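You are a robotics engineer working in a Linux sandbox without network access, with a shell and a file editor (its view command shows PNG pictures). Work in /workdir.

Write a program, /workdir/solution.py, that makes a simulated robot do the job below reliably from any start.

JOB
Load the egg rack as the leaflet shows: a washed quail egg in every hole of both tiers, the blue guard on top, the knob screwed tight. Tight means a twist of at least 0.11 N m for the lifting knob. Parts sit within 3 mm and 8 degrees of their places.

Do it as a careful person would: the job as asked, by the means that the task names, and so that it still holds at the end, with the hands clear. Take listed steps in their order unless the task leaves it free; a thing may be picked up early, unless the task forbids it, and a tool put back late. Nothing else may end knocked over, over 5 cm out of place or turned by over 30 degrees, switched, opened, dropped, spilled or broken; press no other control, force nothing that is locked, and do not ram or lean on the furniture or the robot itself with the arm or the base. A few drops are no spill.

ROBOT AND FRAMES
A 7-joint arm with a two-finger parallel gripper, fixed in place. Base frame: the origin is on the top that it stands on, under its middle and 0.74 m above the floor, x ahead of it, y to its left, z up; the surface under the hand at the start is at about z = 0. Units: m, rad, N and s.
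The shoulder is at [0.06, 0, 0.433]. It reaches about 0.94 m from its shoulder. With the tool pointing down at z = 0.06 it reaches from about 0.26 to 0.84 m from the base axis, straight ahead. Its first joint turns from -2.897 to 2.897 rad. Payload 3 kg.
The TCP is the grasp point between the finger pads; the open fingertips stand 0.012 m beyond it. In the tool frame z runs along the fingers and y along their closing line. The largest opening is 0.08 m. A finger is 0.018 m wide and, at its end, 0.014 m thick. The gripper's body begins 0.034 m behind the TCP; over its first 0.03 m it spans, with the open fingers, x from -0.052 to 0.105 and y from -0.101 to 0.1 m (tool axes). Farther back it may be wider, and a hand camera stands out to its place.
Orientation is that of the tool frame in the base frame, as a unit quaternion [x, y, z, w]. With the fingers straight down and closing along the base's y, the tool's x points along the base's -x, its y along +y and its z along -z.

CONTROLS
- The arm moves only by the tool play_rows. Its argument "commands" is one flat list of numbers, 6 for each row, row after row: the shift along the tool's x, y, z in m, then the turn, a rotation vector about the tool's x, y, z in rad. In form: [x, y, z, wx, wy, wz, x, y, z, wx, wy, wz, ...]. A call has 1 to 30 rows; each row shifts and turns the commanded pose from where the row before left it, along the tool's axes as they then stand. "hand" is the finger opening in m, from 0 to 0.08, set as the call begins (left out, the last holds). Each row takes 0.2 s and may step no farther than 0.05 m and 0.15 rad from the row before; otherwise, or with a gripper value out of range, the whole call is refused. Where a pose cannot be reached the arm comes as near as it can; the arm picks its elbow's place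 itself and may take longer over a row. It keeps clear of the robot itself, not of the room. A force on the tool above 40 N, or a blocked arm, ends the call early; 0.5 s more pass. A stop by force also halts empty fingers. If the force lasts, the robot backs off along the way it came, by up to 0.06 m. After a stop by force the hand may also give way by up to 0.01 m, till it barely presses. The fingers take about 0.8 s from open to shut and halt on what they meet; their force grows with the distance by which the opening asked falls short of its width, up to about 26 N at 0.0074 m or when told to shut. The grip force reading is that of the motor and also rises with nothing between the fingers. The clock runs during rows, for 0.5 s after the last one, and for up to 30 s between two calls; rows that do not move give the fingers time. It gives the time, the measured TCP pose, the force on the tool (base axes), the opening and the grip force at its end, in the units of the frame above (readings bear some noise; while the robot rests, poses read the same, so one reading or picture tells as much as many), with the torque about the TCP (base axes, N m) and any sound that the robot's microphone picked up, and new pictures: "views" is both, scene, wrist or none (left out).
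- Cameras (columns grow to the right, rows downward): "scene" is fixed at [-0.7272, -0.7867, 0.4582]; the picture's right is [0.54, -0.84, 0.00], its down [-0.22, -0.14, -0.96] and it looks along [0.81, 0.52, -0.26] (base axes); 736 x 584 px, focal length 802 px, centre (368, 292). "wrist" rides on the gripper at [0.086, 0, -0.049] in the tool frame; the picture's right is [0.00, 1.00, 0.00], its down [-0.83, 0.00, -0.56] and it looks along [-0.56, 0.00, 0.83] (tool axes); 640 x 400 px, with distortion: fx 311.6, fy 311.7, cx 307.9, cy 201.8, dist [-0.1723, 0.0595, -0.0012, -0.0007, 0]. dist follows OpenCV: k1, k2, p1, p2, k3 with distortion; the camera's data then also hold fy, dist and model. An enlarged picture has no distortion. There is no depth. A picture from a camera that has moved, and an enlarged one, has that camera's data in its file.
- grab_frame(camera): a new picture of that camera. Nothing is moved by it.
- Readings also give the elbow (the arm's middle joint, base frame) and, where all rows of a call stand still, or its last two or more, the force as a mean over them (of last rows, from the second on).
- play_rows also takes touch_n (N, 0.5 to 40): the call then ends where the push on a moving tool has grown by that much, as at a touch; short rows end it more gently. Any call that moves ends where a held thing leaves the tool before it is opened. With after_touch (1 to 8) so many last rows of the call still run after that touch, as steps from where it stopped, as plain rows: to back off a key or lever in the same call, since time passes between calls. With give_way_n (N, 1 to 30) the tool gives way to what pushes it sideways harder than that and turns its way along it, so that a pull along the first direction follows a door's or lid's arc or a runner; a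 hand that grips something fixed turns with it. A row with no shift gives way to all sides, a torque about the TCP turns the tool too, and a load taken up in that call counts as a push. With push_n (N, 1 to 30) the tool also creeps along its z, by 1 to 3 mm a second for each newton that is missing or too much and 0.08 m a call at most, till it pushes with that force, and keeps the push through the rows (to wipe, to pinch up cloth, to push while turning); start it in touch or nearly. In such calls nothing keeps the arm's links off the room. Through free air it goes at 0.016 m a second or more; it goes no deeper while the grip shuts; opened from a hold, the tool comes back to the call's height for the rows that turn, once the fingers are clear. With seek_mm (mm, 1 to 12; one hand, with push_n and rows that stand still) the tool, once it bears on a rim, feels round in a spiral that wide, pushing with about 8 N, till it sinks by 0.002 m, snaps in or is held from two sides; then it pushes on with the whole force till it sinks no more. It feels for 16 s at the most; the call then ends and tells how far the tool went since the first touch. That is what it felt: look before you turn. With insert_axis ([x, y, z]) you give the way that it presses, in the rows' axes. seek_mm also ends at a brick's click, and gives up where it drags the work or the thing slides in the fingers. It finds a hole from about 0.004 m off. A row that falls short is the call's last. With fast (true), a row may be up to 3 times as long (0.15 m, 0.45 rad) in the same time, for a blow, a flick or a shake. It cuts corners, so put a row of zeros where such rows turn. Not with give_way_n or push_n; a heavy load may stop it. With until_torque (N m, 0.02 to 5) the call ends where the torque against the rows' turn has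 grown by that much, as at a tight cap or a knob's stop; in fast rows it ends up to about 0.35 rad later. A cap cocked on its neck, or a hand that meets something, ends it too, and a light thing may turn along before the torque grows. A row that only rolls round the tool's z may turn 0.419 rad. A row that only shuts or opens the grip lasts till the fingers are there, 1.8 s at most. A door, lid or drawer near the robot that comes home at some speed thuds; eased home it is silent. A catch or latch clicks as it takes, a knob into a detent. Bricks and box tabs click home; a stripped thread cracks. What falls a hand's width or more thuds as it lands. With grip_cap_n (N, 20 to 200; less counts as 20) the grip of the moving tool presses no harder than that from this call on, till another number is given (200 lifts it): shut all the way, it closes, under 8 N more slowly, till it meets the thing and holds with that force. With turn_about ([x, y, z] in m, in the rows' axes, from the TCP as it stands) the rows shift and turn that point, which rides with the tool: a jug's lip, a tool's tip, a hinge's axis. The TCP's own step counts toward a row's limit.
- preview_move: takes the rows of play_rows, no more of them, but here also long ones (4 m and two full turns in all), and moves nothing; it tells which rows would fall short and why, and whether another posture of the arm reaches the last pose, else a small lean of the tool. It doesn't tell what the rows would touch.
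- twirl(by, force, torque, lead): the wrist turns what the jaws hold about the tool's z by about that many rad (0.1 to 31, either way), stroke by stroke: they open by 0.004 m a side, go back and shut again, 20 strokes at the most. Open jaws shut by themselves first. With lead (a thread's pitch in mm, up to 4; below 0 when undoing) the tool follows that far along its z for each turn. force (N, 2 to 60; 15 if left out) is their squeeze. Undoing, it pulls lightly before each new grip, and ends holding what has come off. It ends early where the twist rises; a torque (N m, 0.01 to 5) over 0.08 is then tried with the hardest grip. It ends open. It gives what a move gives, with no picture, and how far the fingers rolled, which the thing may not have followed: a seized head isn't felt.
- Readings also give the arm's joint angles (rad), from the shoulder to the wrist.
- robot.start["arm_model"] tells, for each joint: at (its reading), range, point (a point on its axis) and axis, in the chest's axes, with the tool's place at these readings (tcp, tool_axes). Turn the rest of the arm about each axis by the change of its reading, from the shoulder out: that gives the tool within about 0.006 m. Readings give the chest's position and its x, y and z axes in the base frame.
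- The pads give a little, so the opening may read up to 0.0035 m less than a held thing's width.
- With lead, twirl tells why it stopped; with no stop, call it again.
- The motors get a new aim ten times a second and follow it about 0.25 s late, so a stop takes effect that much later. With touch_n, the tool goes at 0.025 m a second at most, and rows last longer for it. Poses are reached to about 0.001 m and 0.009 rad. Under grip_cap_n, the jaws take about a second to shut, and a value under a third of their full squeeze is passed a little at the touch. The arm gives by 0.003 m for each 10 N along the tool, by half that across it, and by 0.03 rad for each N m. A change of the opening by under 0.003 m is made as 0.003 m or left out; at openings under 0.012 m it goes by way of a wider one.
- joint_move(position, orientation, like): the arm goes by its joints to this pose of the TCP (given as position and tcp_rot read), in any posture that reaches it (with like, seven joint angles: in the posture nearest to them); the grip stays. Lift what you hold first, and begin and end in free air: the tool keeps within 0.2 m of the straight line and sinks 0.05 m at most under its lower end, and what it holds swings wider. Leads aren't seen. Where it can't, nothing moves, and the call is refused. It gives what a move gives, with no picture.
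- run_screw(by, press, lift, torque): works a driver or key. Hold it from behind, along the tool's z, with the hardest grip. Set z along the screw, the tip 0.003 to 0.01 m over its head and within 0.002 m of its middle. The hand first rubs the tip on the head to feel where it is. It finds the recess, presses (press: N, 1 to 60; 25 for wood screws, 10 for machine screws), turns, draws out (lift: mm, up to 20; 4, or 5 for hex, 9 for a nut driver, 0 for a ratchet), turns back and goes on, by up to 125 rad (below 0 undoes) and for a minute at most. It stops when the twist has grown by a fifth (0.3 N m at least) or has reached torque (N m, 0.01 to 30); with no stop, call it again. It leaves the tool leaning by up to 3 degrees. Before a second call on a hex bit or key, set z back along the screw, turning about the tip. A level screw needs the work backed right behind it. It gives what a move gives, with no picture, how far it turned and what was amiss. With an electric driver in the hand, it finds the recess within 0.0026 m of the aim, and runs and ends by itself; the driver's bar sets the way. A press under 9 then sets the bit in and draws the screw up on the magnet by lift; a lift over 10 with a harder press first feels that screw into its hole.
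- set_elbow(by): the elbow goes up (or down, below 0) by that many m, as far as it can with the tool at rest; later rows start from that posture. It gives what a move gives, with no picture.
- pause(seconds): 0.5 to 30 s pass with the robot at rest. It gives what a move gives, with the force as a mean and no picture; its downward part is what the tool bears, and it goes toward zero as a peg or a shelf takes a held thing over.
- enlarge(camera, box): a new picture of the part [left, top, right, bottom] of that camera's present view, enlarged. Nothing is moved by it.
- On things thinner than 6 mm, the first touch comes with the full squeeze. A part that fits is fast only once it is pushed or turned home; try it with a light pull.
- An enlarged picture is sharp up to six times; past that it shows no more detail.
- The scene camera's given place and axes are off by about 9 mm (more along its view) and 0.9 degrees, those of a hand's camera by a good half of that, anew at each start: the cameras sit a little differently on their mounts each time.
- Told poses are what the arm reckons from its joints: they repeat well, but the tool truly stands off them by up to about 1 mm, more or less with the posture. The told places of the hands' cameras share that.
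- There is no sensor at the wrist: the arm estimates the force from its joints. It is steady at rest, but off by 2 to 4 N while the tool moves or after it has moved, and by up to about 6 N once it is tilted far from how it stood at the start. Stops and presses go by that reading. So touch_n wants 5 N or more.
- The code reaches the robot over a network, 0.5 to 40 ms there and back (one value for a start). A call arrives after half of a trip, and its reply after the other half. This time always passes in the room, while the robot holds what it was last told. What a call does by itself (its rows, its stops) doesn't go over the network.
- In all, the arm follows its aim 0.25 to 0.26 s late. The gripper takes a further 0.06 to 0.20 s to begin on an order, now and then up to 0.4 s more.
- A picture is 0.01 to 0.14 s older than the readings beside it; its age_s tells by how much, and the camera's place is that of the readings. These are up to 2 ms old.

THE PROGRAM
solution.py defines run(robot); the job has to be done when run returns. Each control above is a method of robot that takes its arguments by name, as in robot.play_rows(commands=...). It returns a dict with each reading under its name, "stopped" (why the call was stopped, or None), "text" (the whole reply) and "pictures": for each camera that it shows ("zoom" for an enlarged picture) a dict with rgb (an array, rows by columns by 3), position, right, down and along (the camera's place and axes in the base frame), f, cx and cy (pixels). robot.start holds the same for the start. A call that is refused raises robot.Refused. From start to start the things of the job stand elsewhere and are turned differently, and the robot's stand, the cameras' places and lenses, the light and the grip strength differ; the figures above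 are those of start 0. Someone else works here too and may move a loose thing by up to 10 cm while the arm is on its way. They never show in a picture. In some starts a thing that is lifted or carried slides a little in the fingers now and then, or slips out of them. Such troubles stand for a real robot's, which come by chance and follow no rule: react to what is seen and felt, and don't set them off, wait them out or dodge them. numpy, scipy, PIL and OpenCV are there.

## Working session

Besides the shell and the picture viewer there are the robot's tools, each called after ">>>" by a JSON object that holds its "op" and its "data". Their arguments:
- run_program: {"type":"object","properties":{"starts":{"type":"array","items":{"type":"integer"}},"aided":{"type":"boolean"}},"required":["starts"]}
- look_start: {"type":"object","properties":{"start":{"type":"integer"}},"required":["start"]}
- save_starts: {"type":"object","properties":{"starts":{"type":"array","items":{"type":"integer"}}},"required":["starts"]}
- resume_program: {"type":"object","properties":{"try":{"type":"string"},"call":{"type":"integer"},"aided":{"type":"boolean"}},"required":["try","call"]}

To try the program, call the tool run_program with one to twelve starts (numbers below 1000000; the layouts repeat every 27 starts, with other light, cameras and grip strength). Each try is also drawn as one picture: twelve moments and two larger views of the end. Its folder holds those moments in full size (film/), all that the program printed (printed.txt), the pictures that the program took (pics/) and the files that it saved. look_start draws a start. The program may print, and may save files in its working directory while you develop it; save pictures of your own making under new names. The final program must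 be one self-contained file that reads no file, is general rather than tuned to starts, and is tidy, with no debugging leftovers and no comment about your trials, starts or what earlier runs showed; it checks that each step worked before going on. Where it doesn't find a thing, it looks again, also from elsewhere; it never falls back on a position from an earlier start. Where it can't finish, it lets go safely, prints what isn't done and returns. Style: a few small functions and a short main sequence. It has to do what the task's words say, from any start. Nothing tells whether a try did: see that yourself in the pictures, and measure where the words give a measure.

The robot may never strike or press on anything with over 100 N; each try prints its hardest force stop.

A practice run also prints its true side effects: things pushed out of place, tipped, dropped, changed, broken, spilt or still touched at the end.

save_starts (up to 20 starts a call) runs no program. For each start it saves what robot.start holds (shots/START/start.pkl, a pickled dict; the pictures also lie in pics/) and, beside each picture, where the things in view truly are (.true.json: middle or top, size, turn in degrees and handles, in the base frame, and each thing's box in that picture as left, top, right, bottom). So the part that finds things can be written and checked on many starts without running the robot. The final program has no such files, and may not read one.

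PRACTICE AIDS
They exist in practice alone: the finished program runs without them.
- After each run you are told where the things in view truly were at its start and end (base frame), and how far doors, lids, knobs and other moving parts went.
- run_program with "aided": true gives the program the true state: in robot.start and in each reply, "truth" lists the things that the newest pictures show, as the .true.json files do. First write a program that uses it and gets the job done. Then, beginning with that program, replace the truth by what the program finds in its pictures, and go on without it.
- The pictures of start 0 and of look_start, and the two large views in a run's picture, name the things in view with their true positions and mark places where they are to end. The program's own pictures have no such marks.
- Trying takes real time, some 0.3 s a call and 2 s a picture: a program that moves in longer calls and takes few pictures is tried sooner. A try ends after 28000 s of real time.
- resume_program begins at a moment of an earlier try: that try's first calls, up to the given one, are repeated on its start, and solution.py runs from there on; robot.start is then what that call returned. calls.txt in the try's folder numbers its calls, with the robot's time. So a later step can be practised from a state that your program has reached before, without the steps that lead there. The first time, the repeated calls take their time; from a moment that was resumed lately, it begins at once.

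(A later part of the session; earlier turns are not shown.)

```bash
cd /workdir && sed -n 1,420p solution.py
```

```text
"""Load the egg rack: tier, six eggs, spacer, tier, six eggs, guard, knob.

Lengths are in m, angles in rad, poses are 4x4 matrices. A thing's frame lies in
the middle of its underside, with z up.
"""
from collections import Counter
from contextlib import suppress
from copy import copy
from dataclasses import dataclass
from itertools import chain, islice, product
from typing import Callable

import cv2
import numpy as np
from scipy.optimize import least_squares
from scipy.spatial.distance import cdist
from scipy.spatial.transform import Rotation

DEG = np.pi / 180
SIXTH = 60 * DEG
UP = np.array([0.0, 0.0, 1.0])
YAWS = np.arange(36) * 10 * DEG
inv = np.linalg.inv


class Trouble(Exception):
    """A step did not work."""


class Lost(Trouble):
    """A part is not where it was thought to be."""


# ---------------------------------------------------------------- geometry

def frame(position=(0, 0, 0), turn=(0, 0, 0)):
    pose = np.eye(4)
    pose[:3, :3] = Rotation.from_rotvec(turn).as_matrix()
    pose[:3, 3] = position
    return pose


def upright(xy, z, yaw=0.0):
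    return frame((xy[0], xy[1], z), (0, 0, yaw))


def shifted(pose, shift):
    return frame(shift) @ pose


def nudged(pose, step):
    """The pose shifted by step[:3] and turned about its origin by step[3:], in base axes."""
    return frame(pose[:3, 3] + step[:3], step[3:]) @ frame(-pose[:3, 3]) @ pose


def apply(pose, points):
    return np.asarray(points) @ pose[:3, :3].T + pose[:3, 3]


def unit(vector):
    return vector / (np.linalg.norm(vector) + 1e-12)


def yaw_of(pose):
    return np.arctan2(pose[1, 0], pose[0, 0])


def tilt_of(pose):
    return np.arccos(min(1.0, abs(pose[2, 2])))


def angle_between(a, b):
    return Rotation.from_matrix(a[:3, :3].T @ b[:3, :3]).magnitude()


def apart(a, b):
    """The distance between two poses, as seen from above."""
    return np.linalg.norm(a[:2, 3] - b[:2, 3])


def polar(radius, angle, z=0.0):
    return np.stack(np.broadcast_arrays(radius * np.cos(angle), radius * np.sin(angle), z), -1)


def wrapped(angle, period=2 * np.pi):
    return (angle + period / 2) % period - period / 2


# ---------------------------------------------------------------- the things
# An outline is an array of short strokes, (n, 2, 3), as seen from the point `eye`.

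DISCS = {"tier": (0.066, 0.0105), "guard": (0.058, 0.006)}      # radius of the disc and of its holes
HOLE_CIRCLE, DISC_TOP = 0.046, 0.003
HEX_CORNER, HEX_TOP, TAPER_TOP, STUD_RADIUS, STUD_TOP = 0.0058, 0.113, 0.119, 0.0029, 0.134
EGG_RADII, EGG_TAPER = np.array([0.0132, 0.0132, 0.0164]), 0.14        # it stands on its pointed end
EGG_MIDDLE = 0.017 * UP
TRAY_SIZE, BOARD_SIZE = np.array([(0.282, 0.308), (0.179, 0.220)])
TRAY_TOP, BOARD_TOP, EGG_ON_BOARD = 0.010, 0.022, 0.013
EGG_IN_TIER = -0.0050                   # an egg's lower end, from its tier's underside
LOWER_SEAT, SPACER_SEAT, UPPER_SEAT, GUARD_SEAT, KNOB_SEAT = 0.024, 0.057, 0.073, 0.106, 0.122


def line(a, b, count=8):
    along = (np.arange(count)[:, None] + [0.5, 0.51]) / count
    return a + along[..., None] * np.subtract(b, a)


def polygon(corners, count=8):
    return np.vstack([line(a, b, count) for a, b in zip(corners, np.roll(corners, -1, 0))])


def circle(radius, z, count, eye=None, side=0, middle=(0, 0, 0)):
    """A level circle; side 1 keeps the half nearest to the eye, -1 the farther half."""
    ring = polar(radius, np.linspace(0, 2 * np.pi, count, False)[:, None] + [0, 0.01], z)
    if eye is not None:
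        ring = ring[side * np.sum(ring[:, 0, :2] * (eye - middle - ring[:, 0])[:, :2], 1) >= 0]
    return ring + middle


def flanks(radius, low, high, eye):
    """The two sides of an upright cylinder, where the eye is far enough off its axis."""
    off = radius / np.hypot(*eye[:2])
    if off > 0.4:
        return np.zeros((0, 2, 3))
    angles = np.arctan2(eye[1], eye[0]) + np.arccos(off) * np.array([-1, 1])
    return np.vstack([line(polar(radius, a, low), polar(radius, a, high), 10) for a in angles])


def disc_outline(name, height):
    radius, hole = DISCS[name]

    def outline(eye):
        corners = np.arange(6) * SIXTH
        return np.vstack([circle(radius, DISC_TOP, 96, eye, -1), polygon(polar(0.0061, corners, height), 4)]
                         + [circle(hole, DISC_TOP, 24, eye, 1, m) for m in polar(HOLE_CIRCLE, corners)])
    return outline


def lathed(rings):
    """Points on the rings (radius, z) of a turned part."""
    radii, heights = np.transpose(rings)[..., None]
    return polar(radii, YAWS, heights).reshape(-1, 3)


def silhouette(pieces, eye):
    """The outline of a part that is made of convex pieces, each given by points on it."""
    across = np.linalg.svd(eye[None])[2][1:]

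    def flat(points):
        return ((points - eye) @ across.T / ((eye - points) @ eye)[:, None]).astype(np.float32)

    hulls = [piece[cv2.convexHull(flat(piece), returnPoints=False).ravel()] for piece in pieces]
    strokes = []
    for hull in hulls:
        loop = np.vstack([hull, hull[:1]])
        run = np.r_[0, np.cumsum(np.linalg.norm(np.diff(flat(loop), axis=0), axis=1))]
        marks = (np.arange(56)[:, None] + [0, 0.1]) * run[-1] / 56
        ends = np.stack([np.interp(marks, run, values) for values in loop.T], -1)
        others = [flat(other) for other in hulls if other is not hull]
        strokes.append(ends[[all(cv2.pointPolygonTest(other, point, False) < 0 for other in others)
                             for point in flat(ends[:, 0]).tolist()]])
    return np.vstack(strokes)


SPACER_PIECES = [lathed([(0.011, 0), (0.0115, 0.0005), (0.0115, 0.0155), (0.011, 0.016)])]
KNOB_PIECES = [lathed([(0.0103, 0), (0.011, 0.0007), (0.011, 0.015)]),
               lathed([(0.014, 0.014), (0.017, 0.017), (0.017, 0.027), (0.014, 0.030)])]


def turned_outline(pieces, radius, z):
    """A silhouette, and the near half of a circle on the part's top where the eye sees that."""
    return lambda eye: np.vstack([silhouette(pieces, eye), circle(radius, z, 24 * int(eye[2] > z + 0.02), eye, 1)])


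def on_shell(directions):
    """The points of an egg's shell that go with these points of a unit ball, from the egg's middle."""
    return directions * EGG_RADII * (1 + EGG_TAPER * directions[..., 2:] * [1, 1, 0])


def egg_outline(eye):
    ray = (eye - EGG_MIDDLE) / EGG_RADII
    distance = np.linalg.norm(ray)
    across = np.linalg.svd(ray[None])[2][1:]
    return on_shell(circle(np.sqrt(1 - distance ** -2), 0, 64)[..., :2] @ across + ray / distance ** 2) + EGG_MIDDLE


def post_outline(eye, low):
    """The stud, and the hexagonal post down to the height `low`."""
    strokes = [circle(0.002, STUD_TOP, 12), flanks(STUD_RADIUS, 0.123, 0.132, eye)]
    for corner in np.arange(6) * SIXTH if low < HEX_TOP else ():
        facing = polar(1, corner + SIXTH * np.array([-0.5, 0.5])) @ eye > HEX_CORNER
        shoulder = polar(HEX_CORNER, corner, HEX_TOP)
        if facing.any():
            strokes += [line(polar(HEX_CORNER, corner, low), shoulder, 12),
                        line(shoulder, polar(STUD_RADIUS, corner, TAPER_TOP), 4)]
        if facing[1]:
            strokes.append(line(shoulder, polar(HEX_CORNER, corner + SIXTH, HEX_TOP), 5))
    return np.vstack(strokes)


def rack_shape(parts):
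    """The rack with these parts on it, whose poses are given in its own frame."""
    discs = [part for part in parts if part.shape in (TIER, GUARD)]
    level = discs[-1].pose[2, 3] + DISC_TOP if discs else 0.0
    eggs = [part.pose for part in parts if part.shape is EGG and part.pose[2, 3] > level - 0.013]
    bare = max([0.05] + [part.pose[2, 3] + part.shape.height + 0.002 for part in parts if part.shape is not EGG])

    def outline(eye):
        if discs:
            radius, hole = DISCS[discs[-1].shape.name]
            strokes = [circle(radius, level, 96, eye, -1)]
            strokes += [circle(hole, level, 24, eye, 1, m) for m in polar(HOLE_CIRCLE, np.arange(6) * SIXTH)
                        if eye is not None and not any(np.linalg.norm(egg[:2, 3] - m[:2]) < 0.01 for egg in eggs)]
        else:
            strokes = [circle(0.0695, 0.011, 72, eye, -1), circle(0.0118, 0.0235, 16, eye, -1)]
        if eye is not None:
            strokes += [apply(egg, egg_outline(apply(inv(egg), eye))[::3]) for egg in eggs]
            strokes += [post_outline(eye, bare)] if bare < STUD_TOP else []
        return np.vstack(strokes)

    bulk = [column(0.0075, 0.02, 0.112), column(0.005, 0.117, 0.132)] + [part.bulk() for part in parts]
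    return Shape("rack", outline, np.vstack(bulk), rest=0.0, period=SIXTH, width=0.011, tips=0.042)


def tray_shape(name, size, top, rim):
    """A flat tray or board with a rim along its +x side."""
    x, y = size / 2
    strokes = np.vstack([line((-x, side, top), (x - 0.008, side, top), 30) for side in (-y, y)]
                        + [line((edge, -y, z), (edge, y, z), 30) for edge, z in ((-x, top), (x, rim))])
    bulk = balls(line((x - 0.003, -y, rim - 0.004), (x - 0.003, y, rim - 0.004), 60)[:, 0], 0.0045)
    return Shape(name, lambda eye: strokes, bulk, rest=0.0, period=2 * np.pi)


def on_leaflet(across, up):
    """A point of the leaflet, which leans back along +x."""
    return np.stack(np.broadcast_arrays(up * 0.5, across, up * 0.866), -1)


def leaflet_outline(eye):
    strokes = [line(on_leaflet(-0.21, s), on_leaflet(0.21, s), 40) for s in (0.001, 0.091, 0.297)]
    if eye is not None:
        strokes += [line(on_leaflet(y, 0), on_leaflet(y, 0.297), 20) for y in (-0.21, 0.21)]
    return np.vstack(strokes)


def pads_outline(eye):
    """The tip, the outer side and the back of each dark pad of the wide open hand, in the tool frame."""
    pad = np.vstack([line((0.0091, 0.041, 0.0096), (0.0091, 0.048, 0.0096), 8),
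                     line((0.0091, 0.0492, -0.0045), (0.0091, 0.0492, 0.0085), 12),
                     line((0.0071, 0.048, -0.0056), (-0.0069, 0.048, -0.0056), 10)])
    return np.vstack([pad, pad * [1, -1, 1]])


def column(radius, low, high, xy=(0, 0)):
    """Balls (x, y, z, radius) that fill an upright cylinder."""
    heights = np.linspace(low, high, int((high - low) / radius) + 2)
    return np.array([(*xy, z, radius) for z in heights])


def balls(points, radius):
    points = np.reshape(points, (-1, 3))
    return np.c_[points, np.full(len(points), radius)]


def disc_bulk(radius, height):
    return np.vstack([column(0.011, 0.008, height - 0.008),
                      balls(polar(radius - 0.002, np.arange(24) * 15 * DEG, 0.0015), 0.002),
                      balls(polar(radius * np.array([[0.4], [0.7]]), np.arange(12) * 30 * DEG, -0.001), 0.0)])


@dataclass(eq=False)
class Shape:
    name: str
    outline: Callable
    bulk: np.ndarray            # balls that the hand has to keep clear of
    rest: float = TRAY_TOP      # the height of its underside where it is kept
    period: float = 0.0         # it looks the same after this turn; 0 if it is round
    height: float = 0.0
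    width: float = 0.022        # where it is gripped
    tips: float = 0.0           # how far above its underside the fingertips end
    blot: tuple = ()            # if found by colour: weights of log R, G, B; radius; height
    least: float = 0.15         # the score at which a search has found it
    pieces: tuple = ()          # if it may topple: its convex pieces,
    tilts: tuple = ()           # and the tilts (degrees) in which it comes to rest

    @property
    def opening(self):
        return self.width + (0.006 if self is EGG else 0.012)

    @property
    def radius(self):
        return np.max(np.linalg.norm(self.bulk[:, :2], axis=1) + self.bulk[:, 3])

    def underside(self, pose):
        return min((apply(pose, piece)[:, 2].min() for piece in self.pieces), default=pose[2, 3])

    def resting(self, spot, turn):
        """Its pose when it is turned like this and rests with its middle over the spot."""
        pose = shifted(turn, -apply(turn, self.height / 2 * UP))
        return shifted(pose, spot - self.underside(pose) * UP)


TIER = Shape("tier", disc_outline("tier", 0.033), disc_bulk(0.066, 0.033),
             period=SIXTH, height=0.033, tips=0.018, least=0.25)
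GUARD = Shape("guard", disc_outline("guard", 0.016), disc_bulk(0.058, 0.016),
              period=SIXTH, height=0.016, tips=0.005, least=0.25)
SPACER = Shape("spacer", turned_outline(SPACER_PIECES, 0.0062, 0.0147), column(0.012, 0.007, 0.009),
               height=0.016, width=0.023, tips=0.003, blot=((1, -1, 0), 0.011, 0.010), least=0.25,
               pieces=SPACER_PIECES, tilts=(0, 90))
KNOB = Shape("knob", turned_outline(KNOB_PIECES, 0.014, 0.030), column(0.018, 0.015, 0.018),
             height=0.030, width=0.034, tips=0.014, blot=((-0.5, -0.5, 0), 0.017, 0.021), least=0.48,
             pieces=KNOB_PIECES, tilts=(0, 70.5, 90, 180))
EGG = Shape("egg", egg_outline, np.array([(0, 0, 0.0195, 0.0137), (0, 0, 0.011, 0.011)]), rest=EGG_ON_BOARD,
            height=0.034, width=0.027, tips=0.0108, blot=((1, -1, 0), 0.0135, 0.019), least=0.1)
TRAY = tray_shape("tray", TRAY_SIZE, TRAY_TOP, 0.030)
BOARD = tray_shape("egg board", BOARD_SIZE, BOARD_TOP, 0.032)
LEAFLET = Shape("leaflet", leaflet_outline,
                balls(on_leaflet(*np.meshgrid(np.linspace(-0.21, 0.21, 15), np.linspace(0, 0.3, 11))), 0.025),
                rest=0.0, period=2 * np.pi)
PADS = Shape("pads", pads_outline, None, period=np.pi)
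WALL = Shape("wall", None, balls((20.15, 0, 0.3), 20.0))        # behind the leaflet, as one huge ball


@dataclass(eq=False)
class Thing:
    shape: Shape
    pose: np.ndarray
    skin: tuple = ()            # an egg's speckles

    def middle(self):
        return apply(self.pose, self.shape.height / 2 * UP)

    def bulk(self):
        return np.c_[apply(self.pose, self.shape.bulk[:, :3]), self.shape.bulk[:, 3]]


def finger_boxes(opening):
    """Boxes (lower corner, upper corner) round the two fingers, in the tool frame."""
    near = opening / 2
    boxes = [((-0.009, near, -0.009), (0.009, near + 0.014, 0.012)),
             ((-0.010, near + 0.006, -0.016), (0.010, near + 0.020, -0.009)),
             ((-0.011, near + 0.010, -0.036), (0.011, near + 0.027, -0.016))]
    return np.sort([np.multiply(box, (1, side, 1)) for box in boxes for side in (1, -1)], axis=1)


# ---------------------------------------------------------------- seeing

class View:
    """A picture of the hand's camera, with the fingers masked out."""

    def __init__(self, picture, tool, opening, mount):
        self.rgb = picture["rgb"].astype(np.float32)
        self.focal = np.array([picture["f"], picture.get("fy", picture["f"])])
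        self.centre = np.array([picture["cx"], picture["cy"]]) - 0.5
        self.lens = picture.get("dist", np.zeros(5))
        self.tool, self.camera = tool, tool @ mount
        self.free = np.zeros(self.rgb.shape[:2], np.uint8)
        self.free[3:-3, 3:-3] = 1
        for low, high in finger_boxes(opening) + [[-0.001], [0.001]]:
            self.hide(apply(tool, np.stack(np.meshgrid(*zip(low, high)), -1).reshape(-1, 3)))

    def pixels(self, points, camera=None):
        local = apply(inv(self.camera if camera is None else camera), points)
        x, y = np.moveaxis(np.clip(local[..., :2] / np.maximum(local[..., 2:], 1e-3), -3, 3), -1, 0)
        k1, k2, p1, p2, k3 = self.lens
        r = x * x + y * y
        gain = 1 + r * (k1 + r * (k2 + r * k3))
        return self.centre + self.focal * np.stack([x * gain + 2 * p1 * x * y + p2 * (r + 2 * x * x),
                                                    y * gain + p1 * (r + 2 * y * y) + 2 * p2 * x * y], -1)

    def scale(self, point):
        """Pixels for each metre at this point."""
        return self.focal[0] / np.linalg.norm(point - self.camera[:3, 3])

    def hide(self, points):
        cv2.fillConvexPoly(self.free, cv2.convexHull(np.clip(self.pixels(points), -9e3, 9e3).astype(np.int32)), 0)

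    def sample(self, image, pixels):
        return cv2.remap(image, pixels.astype(np.float32), None, cv2.INTER_LINEAR)

    def smoothed(self, sigma):
        return cv2.GaussianBlur(self.rgb, (0, 0), max(0.6, sigma))

    def from_above(self, grid, z):
        """The picture laid on a level grid of points at the height z, and where it is valid."""
        pixels = self.pixels(np.dstack([grid, np.full(grid.shape[:2], z)]))
        cell = np.linalg.norm(grid[0, 1] - grid[0, 0]) * self.scale(np.r_[grid.mean((0, 1)), z])
        valid = cv2.erode(self.sample(self.free, pixels), np.ones((5, 5)))
        return self.sample(self.smoothed(0.4 * cell), pixels), valid.astype(np.float32)

    def strokes(self, shape, pose):
        """The visible part of a shape's outline: its points, their pixels and their normals."""
        strokes = shape.outline(apply(inv(pose), self.camera[:3, 3]))
        ends = self.pixels(apply(pose, strokes))
        along = ends[:, 1] - ends[:, 0]
        normals = along[:, ::-1] * [-1, 1] / (np.linalg.norm(along, axis=1)[:, None] + 1e-12)
        seen = self.sample(self.free, ends[:, :1])[:, 0] > 0
        return strokes[seen, 0], ends[seen, 0], normals[seen]

    def edges(self, shape, pose, window):
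        """For each visible point of the outline, the clearest edge within `window` of it."""
        points, pixels, normals = self.strokes(shape, pose)
        if not len(points):
            return points, pixels, normals, np.zeros(0), 1.0
        reach = max(2.0, window * self.scale(apply(pose, points.mean(0))))
        steps = np.linspace(-reach, reach, 25)
        across = self.sample(self.smoothed(reach / 10), pixels[:, None] + normals[:, None] * steps[:, None])
        slope = np.linalg.norm(across[:, 2:] - across[:, :-2], axis=2)
        inner = slope[:, 1:-1]
        peaks = inner * (inner >= slope[:, :-2]) * (inner >= slope[:, 2:])
        best = np.argmax(peaks * np.exp(-0.7 * (steps[2:-2] / reach) ** 2), 1)
        before, peak, after = (slope[np.arange(len(best)), best + k] for k in range(3))
        offset = steps[best + 2] + np.clip((before - after) / (before - 2 * peak + after - 1e-6), -1, 1) * reach / 24
        weight = peaks.max(1) / (peaks.max(1) + 1.5)
        return points, pixels + normals * offset[:, None], normals, weight, reach


# The ways in which a thing may differ from a guess: rows of shifts and turns.
LEVEL = np.diag([0.02, 0.02, 0, 0, 0, 0.3])[[0, 1, 5]]
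ANY_WAY = np.diag([0.02, 0.02, 0.02, 0.05, 0.05, 0.3])
```

```bash
cd /workdir && cp solution.py dev/final_b.py && sed -n 420,900p solution.py
```

```text
ANY_WAY = np.diag([0.02, 0.02, 0.02, 0.05, 0.05, 0.3])
FINE = (0.002, 0.0015, 0.001, 0.0007, 0.0005)
FAIR_MATCH, SAME_SPECKLES = 0.45, 0.7


def matches(shape, poses, view, blur=0.0003):
    """For each pose, how well the outline runs along the edges in the view: about 0.2 by chance, 1 at best."""
    image = view.smoothed(blur * view.scale(poses[0][:3, 3]))
    slopes = cv2.Sobel(image, -1, 1, 0), cv2.Sobel(image, -1, 0, 1)
    faint = 4 * np.median(np.sum(slopes[0] ** 2 + slopes[1] ** 2, 2)) + 1e-6
    scores = np.zeros(len(poses))
    for k, pose in enumerate(poses):
        _, pixels, normals = view.strokes(shape, pose)
        if len(pixels):
            x, y = (view.sample(slope, pixels[:, None])[:, 0] for slope in slopes)
            across = np.sum((x * normals[:, :1] + y * normals[:, 1:]) ** 2, 1)
            scores[k] = np.sum(across / (np.sum(x * x + y * y, 1) + faint)) / (len(pixels) + 10)
    return scores


def scan(shape, poses, views, blur):
    """Of the poses, the one that matches the views best."""
    return poses[np.argmax(sum(matches(shape, poses, view, blur) for view in views))]


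def fit(shape, pose, views, ways=LEVEL, windows=FINE):
    """Lay the outline on the edges in the views. Gives the pose, and its match in the worst of them."""
    ways = ways * [1, 1, 1, 1, 1, shape.period > 0 or tilt_of(pose) > 1]
    guess, step = pose, np.zeros(len(ways))
    for window in windows:
        edges = [(view, *view.edges(shape, pose, window)) for view in views]

        def misses(step):
            moved = nudged(guess, step @ ways)
            return np.concatenate([np.sum((view.pixels(apply(moved, points)) - pixels) * normals, 1) * weight / reach
                                   for view, points, pixels, normals, weight, reach in edges] + [0.1 * step])

        step = least_squares(misses, step, loss="cauchy", f_scale=0.2, max_nfev=8).x
        pose = nudged(guess, step @ ways)
    return pose, min(matches(shape, [pose], view)[0] for view in views)


def best_of(fits):
    return max(fits, key=lambda result: result[1])


def speckles(view, pose, directions, turns=np.zeros((1, 3))):
    """For each turn of an egg about its middle: how dark the points of its shell look, and how well each is seen."""
    middle, turns = apply(pose, EGG_MIDDLE), (Rotation.from_rotvec(turns).as_matrix() @ pose[:3, :3]).transpose(0, 2, 1)
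    fine, coarse = (view.smoothed(blur * view.scale(middle))[..., 0] + 8 for blur in (0.0004, 0.0025))
    pixels = view.pixels(on_shell(directions) @ turns + middle)
    facing = directions @ turns @ unit(view.camera[:3, 3] - middle)
    return (np.clip(view.sample(np.log(fine / coarse), pixels), -0.4, 0.1),
            np.clip((facing - 0.6) * 4, 0, 1) * view.sample(view.free, pixels))


def skin_of(view, pose):
    """The points of an egg's shell that a view shows, with their speckles."""
    heights = np.linspace(-1, 1, 1500)
    directions = polar(np.sqrt(1 - heights ** 2), np.arange(1500) * 2.4, heights)
    (dark,), (weight,) = speckles(view, pose, directions)
    return directions[weight > 0], dark[weight > 0], weight[weight > 0]


def agreement(skin, view, pose, turns):
    """For each turn of an egg, how well its speckles agree with those seen before: 1 at best."""
    dark, weight = speckles(view, pose, skin[0], turns)
    weight = weight * skin[2] + 1e-9
    a, b = (x - np.sum(x * weight, 1, keepdims=True) / weight.sum(1, keepdims=True) for x in (dark, skin[1]))
    scores = np.sum(a * b * weight, 1) / np.sqrt(np.sum(a * a * weight, 1) * np.sum(b * b * weight, 1) + 1e-9)
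    return scores * np.minimum(1, weight.sum(1) / 100)


def rolled(pose, turn):
    middle = apply(pose, EGG_MIDDLE)
    return frame(middle, turn) @ frame(-middle) @ pose


def follow_speckles(skin, view, pose, most=28):
    """An egg's pose, turned (by about `most` degrees at most) till its speckles agree; and how well they do."""
    for step, count in ((4, most // 4), (2, 3), (1, 3), (0.5, 3), (0.5, 3)):
        turns = np.array(list(product(np.arange(-count, count + 1) * step * DEG, repeat=3)))
        scores = agreement(skin, view, pose, turns)
        pose = fit(EGG, rolled(pose, turns[scores.argmax()]), [view], windows=FINE[1 if step > 2 else 2:])[0]
    return pose, scores.max()


def rolled_egg(skin, views, pose):
    """The pose of an egg that may have rolled far: by its outline in the views, and finer by its speckles."""
    pose = fit(EGG, pose, views, ANY_WAY[:3])[0]
    pose, match = best_of(fit(EGG, rolled(pose, polar(tilt * DEG, yaw)), views, ANY_WAY * [1, 1, 1, 6, 6, 1])
                          for tilt, yaw in product((15, 45, 75), YAWS[::4]))
    spins = np.arange(0, 360, 5)[:, None] * DEG * pose[:3, 2]
    pose = rolled(pose, spins[np.argmax(sum(agreement(skin, view, pose, spins) for view in views))])
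    followed, score = best_of(follow_speckles(skin, view, pose, 8) for view in views)
    return None if match < 0.6 else followed if score > 0.6 else pose


def round_about(pose, span, axes=np.eye(3)[:2]):
    """The pose shifted all over a small square."""
    ticks = np.linspace(-span, span, 13)
    return [shifted(pose, a * axes[0] + b * axes[1]) for a in ticks for b in ticks]


def any_way_up(shape, spot, view):
    """Of the poses in which a part may have come to rest near a spot, the one that fits best; and its match."""
    fits = []
    for tilt in shape.tilts:
        turns = [frame(turn=yaw * UP) @ frame(turn=(0, tilt * DEG, 0)) for yaw in YAWS[::2 if tilt % 180 else 36]]
        poses = [pose for turn in turns for pose in round_about(shape.resting(spot, turn), 0.011)]
        fits.append(fit(shape, scan(shape, poses, [view], 0.0007), [view], windows=(0.003, 0.003) + FINE))
    return best_of(fits)


def propped_up(shape, pose, view):
    """The pose of a disc that may lie with one side on something; and its match."""
    leans = [frame(shape.radius * tilt * UP, polar(tilt, yaw)) for yaw in YAWS[::3] for tilt in (0.07, 0.15, 0.23)]
    poses = [near for lean in leans for near in round_about(pose @ lean, 0.012)[::2]]
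    return fit(shape, scan(shape, poses, [view], 0.001), [view], ANY_WAY, (0.004, 0.004, 0.003) + FINE)


def outline_scores(shape, view, grid, yaws):
    """How well the shape's level edges match the picture, for each yaw and point of the grid."""
    cell = np.linalg.norm(grid[0, 1] - grid[0, 0])
    outline = shape.outline(None)
    half = int(np.linalg.norm(outline[..., :2], axis=2).max() / cell) + 3
    levels = outline[:, 0, 2].round(4)
    scores = np.zeros((len(yaws), *grid.shape[:2]), np.float32)
    for level in np.unique(levels):
        image, valid = view.from_above(grid, shape.rest + level)
        slope = cv2.Sobel(image, -1, 1, 0) + 1j * cv2.Sobel(image, -1, 0, 1)
        field = np.sum(slope ** 2, 2) / (np.sum(abs(slope) ** 2, 2) + 1500) * valid
        field = cv2.GaussianBlur(np.dstack([field.real, field.imag]).astype(np.float32), (0, 0), 0.7)
        field = cv2.copyMakeBorder(field, half, half, half, half, cv2.BORDER_CONSTANT)
        for score, yaw in zip(scores, yaws):
            ends = outline[levels == level, :, :2] @ [1, 1j] * np.exp(1j * yaw) / cell + half * (1 + 1j)
            normal = -np.exp(2j * np.angle(ends[:, 1] - ends[:, 0]))
            pattern = np.zeros((2 * half + 1, 2 * half + 1, 2), np.float32)
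            np.add.at(pattern, (np.rint(ends[:, 0].imag).astype(int), np.rint(ends[:, 0].real).astype(int)),
                      np.c_[normal.real, normal.imag])
            score += cv2.matchTemplate(field, pattern, cv2.TM_CCORR) / len(outline)
    return scores


def blot_scores(shape, view, grid):
    """How much the colour at each point of the grid stands out from that on nearly all sides of it."""
    weights, radius, height = shape.blot
    radius /= np.linalg.norm(grid[0, 1] - grid[0, 0])
    image, valid = view.from_above(grid, shape.rest + height)
    tint = (np.log(image + 12) @ weights).astype(np.float32)
    middle = cv2.GaussianBlur(tint, (0, 0), 0.45 * radius)
    around = np.where(valid, cv2.GaussianBlur(tint, (0, 0), 0.2 * radius), 9)
    sides = [np.roll(around, np.rint(shift[:2]).astype(int), (0, 1))
             for shift in polar(1.75 * radius, np.arange(12) * 30 * DEG)]
    return ((middle - np.sort(sides, 0)[-2]) * valid)[None]


def search(shape, views, middle, span, cell, count=1, yaws=None, taken=()):
    """The best places for a shape within `span` of `middle`, apart from the discs (xy, radius) taken."""
    size = 2.2 * shape.blot[1] if shape.blot else np.linalg.norm(shape.outline(None)[..., :2], axis=2).max()
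    ticks = np.arange(-span - size, span + size, cell)
    grid = np.dstack(np.meshgrid(ticks, ticks)) + middle[:2]
    if yaws is None:
        yaws = np.arange(0, shape.period or 1e-6, 5 * DEG)
    scores = np.max([blot_scores(shape, view, grid) if shape.blot else outline_scores(shape, view, grid, yaws)
                     for view in views], 0)
    best, found = scores.max(0) * (abs(grid - middle[:2]).max(2) <= span), []
    for _ in range(count):
        for xy, radius in taken:
            best[np.linalg.norm(grid - xy, axis=2) < radius] = 0
        at = np.unravel_index(best.argmax(), best.shape)
        if best[at] < shape.least:
            break
        found.append(upright(grid[at], shape.rest, yaws[scores[(slice(None), *at)].argmax()]))
        taken = [(grid[at], 0.025 if shape.blot else 0.1)]
    return found


def sight_pads(view, error):
    """The points of the pads' outline and their pixels, in a view whose camera is off by about this error."""
    view = copy(view)
    view.free, view.camera = np.ones_like(view.free), view.camera @ error
    guess = scan(PADS, round_about(view.tool, 0.003, view.camera[:3, :2].T), [view], 0.0005)
    pose, match = fit(PADS, guess, [view], ANY_WAY * [1, 1, 1, 0.1, 0.1, 0.03], FINE[1:])
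    points = view.strokes(PADS, pose)[0][:None if match > 0.7 else 0]
    return apply(view.tool, points), view.pixels(apply(pose, points))


def mount_error_from(disc, views, wide_views):
    """The offset of the camera on its mount that makes the views of one disc agree, and shows the pads aright."""
    sightings, pads = [], []
    for view in views:
        for pose in search(disc.shape, [view], disc.pose[:3, 3], 0.03, 0.001):
            pose, match = fit(disc.shape, pose, [view], ANY_WAY, (0.004, 0.004, 0.003) + FINE)
            points = view.strokes(disc.shape, pose)[0]
            if match > FAIR_MATCH:
                turn = wrapped(yaw_of(disc.pose) - yaw_of(pose), SIXTH) + yaw_of(pose) - yaw_of(disc.pose)
                sightings.append((view, apply(frame(turn=-turn * UP), points), view.pixels(apply(pose, points))))
    if len(sightings) < 4:
        raise Trouble("too few good views to check the camera by")

    def misses(x):
        pose = nudged(disc.pose, np.r_[x[6:8], 0, 0, 0, x[8]])
        seen = [(view, apply(pose, points), pixels, 1) for view, points, pixels in sightings] + pads
        return np.concatenate([(view.pixels(points, view.camera @ frame(x[:3], x[3:6])) - pixels).ravel()
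                               * weight / view.scale(points[0]) for view, points, pixels, weight in seen]) * 1000

    first = least_squares(misses, np.zeros(9), x_scale=0.001)
    if np.sqrt(np.mean(first.fun ** 2)) > 0.7:
        raise Trouble("the views of the " + disc.shape.name + " do not agree")
    for view in wide_views:
        points, pixels = sight_pads(view, frame(first.x[:3], first.x[3:6]))
        pads += [(view, points, pixels, 4)] if len(points) else []
    x = least_squares(misses, first.x, x_scale=0.001).x
    return frame(x[:3], x[3:6])


# ---------------------------------------------------------------- the arm

SHOULDER = np.array([0.06, 0.0])
STAND = np.array([(-0.21, -0.135), (0.147, 0.205)])          # corners of the plate that carries the arm
PAD = np.array([0.0, 0.0, 0.003])                            # the middle of the pads, in the tool frame
HAND_BOXES = np.array([((-0.021, -0.103, -0.060), (0.021, 0.103, -0.034)),      # body
                       ((-0.030, -0.103, -0.107), (0.030, 0.103, -0.060)),
                       ((-0.053, -0.018, -0.085), (-0.020, 0.018, -0.046)),     # box on its back
                       ((0.078, -0.014, -0.084), (0.113, 0.014, -0.049)),       # camera
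                       ((0.020, -0.006, -0.100), (0.050, 0.006, -0.080)),       # its bracket
                       ((0.050, -0.006, -0.092), (0.080, 0.006, -0.068)),
                       ((-0.045, -0.045, -0.107), (0.045, 0.045, -0.098)),      # flange
                       ((-0.060, -0.103, -0.150), (0.050, 0.103, -0.107)),
                       ((-0.048, -0.048, -0.260), (0.048, 0.048, -0.150))])
STAND_BULK = np.vstack([balls(polygon(np.array([(-0.2, -0.125, 0.085), (0.137, -0.125, 0.085),
                                                (0.137, 0.195, 0.085), (-0.2, 0.195, 0.085)]), 24)[:, 0], 0.02),
                        column(0.04, 0.12, 0.9, (-0.16, 0.167))])
TRUNK_BULK = np.vstack([column(0.072, 0.13, 0.3, SHOULDER), column(0.095, 0.36, 0.44, SHOULDER)])
POSTURES = [(0, 0), (1, 0), (-1, 0), (0.4, 1.9), (-0.4, -1.9)]      # first guesses for the 3rd and 5th joint
SWIVELLED = [(1.2, -1.3), (-1.2, 1.3), (1.9, 1.5), (-1.9, -1.5)]    # with the elbow far to one side
TRAVEL_HEIGHT, SAFE_HEIGHT = 0.195, 0.33
CHANCE = np.random.default_rng(0)


def attitude(yaw, lean):
    """The tool's turn. Its camera looks toward `yaw`, and the hand's top leans that way by `lean`."""
    return frame(turn=yaw * UP) @ frame(turn=(0, lean + np.pi, 0))


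def box_gaps(tools, boxes, bulk):
    """For each tool pose, the least gap between the hand's boxes and the balls."""
    local = np.einsum("nbi,nij->nbj", bulk[:, :3] - tools[:, None, :3, 3], tools[:, :3, :3]).astype(np.float32)
    gaps = [np.linalg.norm(local - np.clip(local, low, high), axis=2) for low, high in boxes.astype(np.float32)]
    return np.min(np.min(gaps, 0) - bulk[:, 3], 1, initial=1.0)


def ball_gaps(centres, radii, bulk):
    """For each set of balls, (n, m, 3), the least gap to the other balls."""
    gaps = cdist(centres.reshape(-1, 3), bulk[:, :3]) - bulk[:, 3]
    return np.min(gaps.min(1, initial=1.0).reshape(len(centres), -1) - radii, 1)


def joint_rates(tools, pivots, axes):
    """How each joint shifts and turns the tool."""
    return np.dstack([np.cross(axes, tools[:, None, :3, 3] - pivots), 0.3 * axes])


class Arm:
    """The robot's moves, and the model of its joints."""

    def __init__(self, robot):
        self.robot = robot
        self.note(robot.start)
        model, chest = robot.start["arm_model"], np.array(robot.start["chest position"])
        self.home, self.home_pose = np.array(model["at"]), self.pose
        self.low, self.high = np.array(model["range"]).T
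        self.pivots = model["point"] + chest
        self.axes = model["axis"] / np.linalg.norm(model["axis"], axis=1)[:, None]

    def note(self, reply):
        self.pose = frame(reply["position"], Rotation.from_quat(reply["tcp_rot"]).as_rotvec())
        self.joints, self.opening = np.array(reply["joint angles"]), reply["grip_width"]
        return reply

    def forward(self, joints):
        """For rows of joint angles: the tool's poses, and each joint's pivot and axis."""
        links, pivots, axes = np.tile(np.eye(4), (len(joints), 1, 1)), [], []
        for angles, pivot, axis in zip((joints - self.home).T[..., None, None], self.pivots, self.axes):
            pivots.append(links[:, :3, :3] @ pivot + links[:, :3, 3])
            axes.append(links[:, :3, :3] @ axis)
            cross = np.cross(np.eye(3), axis)
            links[:, :3, :3] = links[:, :3, :3] @ (np.eye(3) + np.sin(angles) * cross
                                                   + (1 - np.cos(angles)) * (cross @ cross))
            links[:, :3, 3] = pivots[-1] - links[:, :3, :3] @ pivot
        return links @ self.home_pose, np.stack(pivots, 1), np.stack(axes, 1)

    def inverse(self, goals, joints, rounds, ease=1.0):
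        """Joint angles for the goals, from the given ones on and away from their stops; and which arrive."""
        for left in range(rounds, 0, -1):
            tools, pivots, axes = self.forward(joints)
            turn = Rotation.from_matrix(goals[:, :3, :3] @ tools[:, :3, :3].transpose(0, 2, 1))
            error = np.c_[goals[:, :3, 3] - tools[:, :3, 3], 0.3 * turn.as_rotvec()][..., None]
            rates = joint_rates(tools, pivots, axes)
            push = (0.6 * (np.exp((self.low - joints) / 0.12) - np.exp((joints - self.high) / 0.12))
                    - joints * [0, 0, 0.08, 0, 0, 0, 0])[..., None] * ease * (left > 4)
            back = rates.transpose(0, 2, 1)
            step = (push + rates @ np.linalg.solve(back @ rates + 1e-4 * np.eye(6), error - back @ push))[..., 0]
            joints = np.clip(joints + step / np.maximum(1, abs(step).max(1) / 0.4)[:, None], self.low, self.high)
        return joints, np.linalg.norm(error[..., 0], axis=1) < 0.0005

    def links(self, joints):
        """Balls along the wrist and the forearm: their centres for each posture, and their radii."""
        _, pivots, axes = self.forward(joints)
        elbow, wrist, side = pivots[:, 3], pivots[:, 5], axes[:, 5]
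        up = -axes[:, 4]
        centres = [pivots[:, 6] - 0.1 * axes[:, 6], wrist, wrist + 0.075 * side, wrist + 0.1 * up + 0.07 * side,
                   wrist + 0.2 * up + 0.03 * side, wrist + 0.32 * up, elbow]
        return np.stack(centres, 1), np.array([0.06, 0.06, 0.055, 0.045, 0.06, 0.07, 0.1])

    def shoulder_gaps(self, joints):
        """How much nearer the wrist and the hand may come to the shoulder's housing."""
        tools, pivots, axes = self.forward(joints)
        housing = pivots[:, 1, None] + axes[:, 1, None] * [[-0.065], [0], [0.065]]
        centres, radii = self.links(joints)
        wrist = np.linalg.norm(centres[:, :3, None] - housing[:, None], axis=3).min(2) - radii[:3] - 0.1
        local = np.einsum("nbi,nij->nbj", housing - tools[:, None, :3, 3], tools[:, :3, :3])[:, :, None]
        hand = np.linalg.norm(local - np.clip(local, HAND_BOXES[:, 0], HAND_BOXES[:, 1]), axis=3) - 0.075
        return np.minimum(wrist.min(1), hand.min((1, 2)))

    def rows(self, pose, goals, step):
        rows = []
        for goal in goals:
            change = inv(pose) @ goal
            turn = Rotation.from_matrix(change[:3, :3]).as_rotvec()
            count = int(max(np.linalg.norm(change[:3, 3]) / step, np.linalg.norm(turn) / 0.12)) + 1
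            rows += [np.r_[Rotation.from_rotvec(-turn * k / count).apply(change[:3, 3]), turn] / count
                     for k in range(count)]
            pose = goal
        return np.array(rows)

    def reaches(self, goals):
        commands = self.rows(self.pose, goals, 0.03)[:30].ravel().tolist()
        return "would fall short" not in self.robot.preview_move(commands=commands)["text"]

    def move(self, *goals, step=0.03, aim=None, **options):
        """Go through the goals on straight lines. Tells why the move was stopped, if it was.

        `aim` is the pose commanded last, for a tool that something has held off it.
        """
        rows = self.rows(self.pose if aim is None else aim, goals, step)
        for first in range(0, len(rows), 30):
            reply = self.note(self.robot.play_rows(commands=rows[first:first + 30].ravel().tolist(), **options))
            if reply["stopped"]:
                return reply["stopped"]

    def grip(self, opening, **options):
        self.note(self.robot.play_rows(commands=[0.0] * 6, hand=opening, **options))

    def rest(self):
        self.note(self.robot.pause(seconds=0.5))

    def rise(self):
        return self.move(shifted(self.pose, max(0.0, SAFE_HEIGHT - self.pose[2, 3]) * UP), step=0.015)

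    def swing(self, joints, halvings=3):
        """Go to a posture on a straight line of the joints. Tells why the move was stopped, if it was."""
        if abs(joints - self.joints)[:6].max() < 1.3 or not halvings:
            goal = self.forward(joints[None])[0][0]
            try:
                return self.note(self.robot.joint_move(
                    position=goal[:3, 3].tolist(), orientation=Rotation.from_matrix(goal[:3, :3]).as_quat().tolist(),
                    like=joints.tolist()))["stopped"]
            except self.robot.Refused:
                if not halvings:
                    return self.move(goal)
        return self.swing((self.joints + joints) / 2, halvings - 1) or self.swing(joints, halvings - 1)


class Planner:
    """Rates ways of the tool by how clear they keep of the things, the room and the joints' stops."""

    def __init__(self, arm, things, opening, load, whim):
        self.arm, self.load, self.whim = arm, load, whim
        self.boxes = np.vstack([HAND_BOXES, finger_boxes(opening)])
        self.small = np.vstack([np.zeros((0, 4))] + [t.bulk() for t in things if t.shape not in (LEAFLET, WALL)])
        self.room = np.vstack([STAND_BULK] + [t.bulk() for t in things if t.shape in (LEAFLET, WALL)])

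    def hand_risk(self, tools):
        """1 is a touch."""
        corners = np.vstack([np.stack(np.meshgrid(*box.T), -1).reshape(-1, 3) for box in HAND_BOXES])
        lowest = (tools[:, 2, :3] @ corners.T).min(1) + tools[:, 2, 3]
        middle = tools[:, :3, 3].mean(0)
        span = np.linalg.norm(tools[:, :3, 3] - middle, axis=1).max()
        small, room = (bulk[np.linalg.norm(bulk[:, :3] - middle, axis=1) - bulk[:, 3] < span + reach]
                       for bulk, reach in ((self.small, 0.19), (np.vstack([self.room, TRUNK_BULK]), 0.3)))
        return np.max([np.exp(-(box_gaps(tools, self.boxes, small) - 0.0005) / 0.003),
                       np.exp(-(box_gaps(tools, self.boxes, room) - 0.003) / 0.012),
                       np.exp(-(lowest - 0.018) / 0.003)], 0)

    def arm_risk(self, joints):
        centres, radii = self.arm.links(joints)
        gaps = [ball_gaps(centres, radii, np.vstack([self.room, self.small[::3]])) - 0.005,
                ball_gaps(centres[:, :3], radii[:3], TRUNK_BULK), self.arm.shoulder_gaps(joints),
                np.min(centres[..., 2] - radii, 1) - 0.03]
        stops = np.minimum(joints - self.arm.low, self.arm.high - joints).min(1)
        return np.maximum(np.exp(-np.min(gaps, 0) / 0.015), np.exp(-(stops - 0.03) / 0.08))

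    def working_risk(self, joints):
        """As arm_risk, and the arm has to be able to move the tool every way."""
        agility = np.linalg.svd(joint_rates(*self.arm.forward(joints)), compute_uv=False)[:, -1]
        return np.maximum(self.arm_risk(joints), np.exp(-(agility - 0.02) / 0.025))

    def rate(self, ways, guesses=POSTURES):
        """The cost of each way, (n, k, 4, 4), infinite if it can't be gone; and the posture to begin it in."""
        ways = np.array(ways)
        costs, postures = np.full(len(ways), np.inf), np.zeros((len(ways), 7))
        risks = self.hand_risk(ways.reshape(-1, 4, 4)).reshape(len(ways), -1).max(1)
        clear = np.repeat(np.flatnonzero(risks < 1), len(guesses))
        if not len(clear):
            return costs, postures
        first = ways[clear, 0]
        azimuth = np.arctan2(*(first[:, :2, 3] - SHOULDER).T[::-1])
        elbow, wrist = np.resize(guesses, (len(clear), 2)).T
        roll = wrapped(azimuth - np.arctan2(-first[:, 0, 1], first[:, 1, 1]) - 0.8 * wrist + 0.8) - 0.8
        joints = np.stack(np.broadcast_arrays(azimuth - elbow, 0.4, elbow, 2.3, wrist, 0.7 - 0.3 * abs(wrist), roll), 1)
        begin, arrived = self.arm.inverse(first, np.clip(joints, self.arm.low, self.arm.high), 30)
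        joints, risk = begin, self.working_risk(begin)
        for goals in ways[clear].transpose(1, 0, 2, 3)[1:]:
            joints, there = self.arm.inverse(goals, joints, 8, 0.3)
            arrived, risk = arrived & there, np.maximum(risk, self.working_risk(joints))
        total = (2 * risks[clear] + risk + 0.06 * abs(begin[:, [2, 4]]).sum(1)
                 + 0.05 * abs(begin - self.arm.joints).max(1) + self.whim * CHANCE.random(len(ways))[clear])
        for k in np.flatnonzero(arrived & (risk < 1)):
            if total[k] < costs[clear[k]]:
                costs[clear[k]], postures[clear[k]] = total[k], begin[k]
        return costs, postures

    def clear(self, first, last):
        """Whether the risk on a straight line of the joints is small, or no more than at its start."""
        joints = np.linspace(first, last, 4 + int(abs(last - first).max() * 14))
        tools = self.arm.forward(joints)[0]
        gaps = box_gaps(tools, self.boxes, self.small)
        if self.load is not None:
            centres = np.einsum("nij,bj->nbi", tools[:, :3, :3], self.load[:, :3]) + tools[:, None, :3, 3]
            gaps = np.min([gaps, centres[..., 2].min(1) - 0.03,
                           ball_gaps(centres, self.load[:, 3], np.vstack([self.small, self.room, TRUNK_BULK]))], 0)
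        risks = np.array([self.hand_risk(tools), self.arm_risk(joints), np.exp(-(gaps - 0.012) / 0.02)])
        return np.all(risks <= np.maximum(0.7, 1.05 * risks[:, :1]))

    def way_up(self, joints):
        """From this posture to the height for travel, if the way is clear."""
        tool = self.arm.forward(joints[None])[0]
        rise = TRAVEL_HEIGHT - tool[0, 2, 3]
        (above,), (arrived,) = self.arm.inverse(shifted(tool, rise * UP), joints[None], 10, 0.3)
        return [joints, above] if rise > 0.015 and arrived and self.clear(joints, above) else [joints]

    def route(self, goal):
        """Postures that lead to the goal: ways branch out from both ends toward high postures till two meet."""
        trees = [[self.way_up(end)] for end in (self.arm.joints, goal)]
        for turn in range(400):
            way = trees[turn % 2][-1]
            if turn:
                target = self.arm.joints + CHANCE.random(7) * (goal - self.arm.joints)
                target = target * [1, 0, 0.3, 0, 1, 0, 1] + [0, 0, 0, 2.3, 0, 0.8, 0] + CHANCE.normal(0, 0.25, 7)
                way = min(trees[turn % 2], key=lambda known: np.linalg.norm(known[-1] - target))
                way = way + [way[-1] + (target - way[-1]) * CHANCE.uniform(0.15, 1)]
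                if not self.clear(*way[-2:]):
                    continue
                trees[turn % 2].append(way)
            other = min(trees[1 - turn % 2], key=lambda known: np.linalg.norm(known[-1] - way[-1]))
            if all(self.clear(end, (way[-1] + other[-1]) / 2) for end in (way[-1], other[-1])):
                return (other + way[::-1] if turn % 2 else way + other[::-1])[1:]
        return []

# ---------------------------------------------------------------- knowing where things are

WORK_MIDDLE, WORK_SPAN = np.array([0.38, 0.05]), 0.62
RAYS_PAST_DISC = np.array([(0, -0.45, 1), (0.6, -0.4, 1), (-0.6, -0.4, 1)])     # in the camera's axes


def find(shape, views, middle, span, cell=0.002, count=1, besides=(), yaws=None, taken=()):
    taken = [*taken] + [(thing.pose[:2, 3], 0.07 if thing.shape.period else 0.02) for thing in besides]
    poses = search(shape, views, middle, span, cell, count, yaws, taken)
    if len(poses) < count:
```

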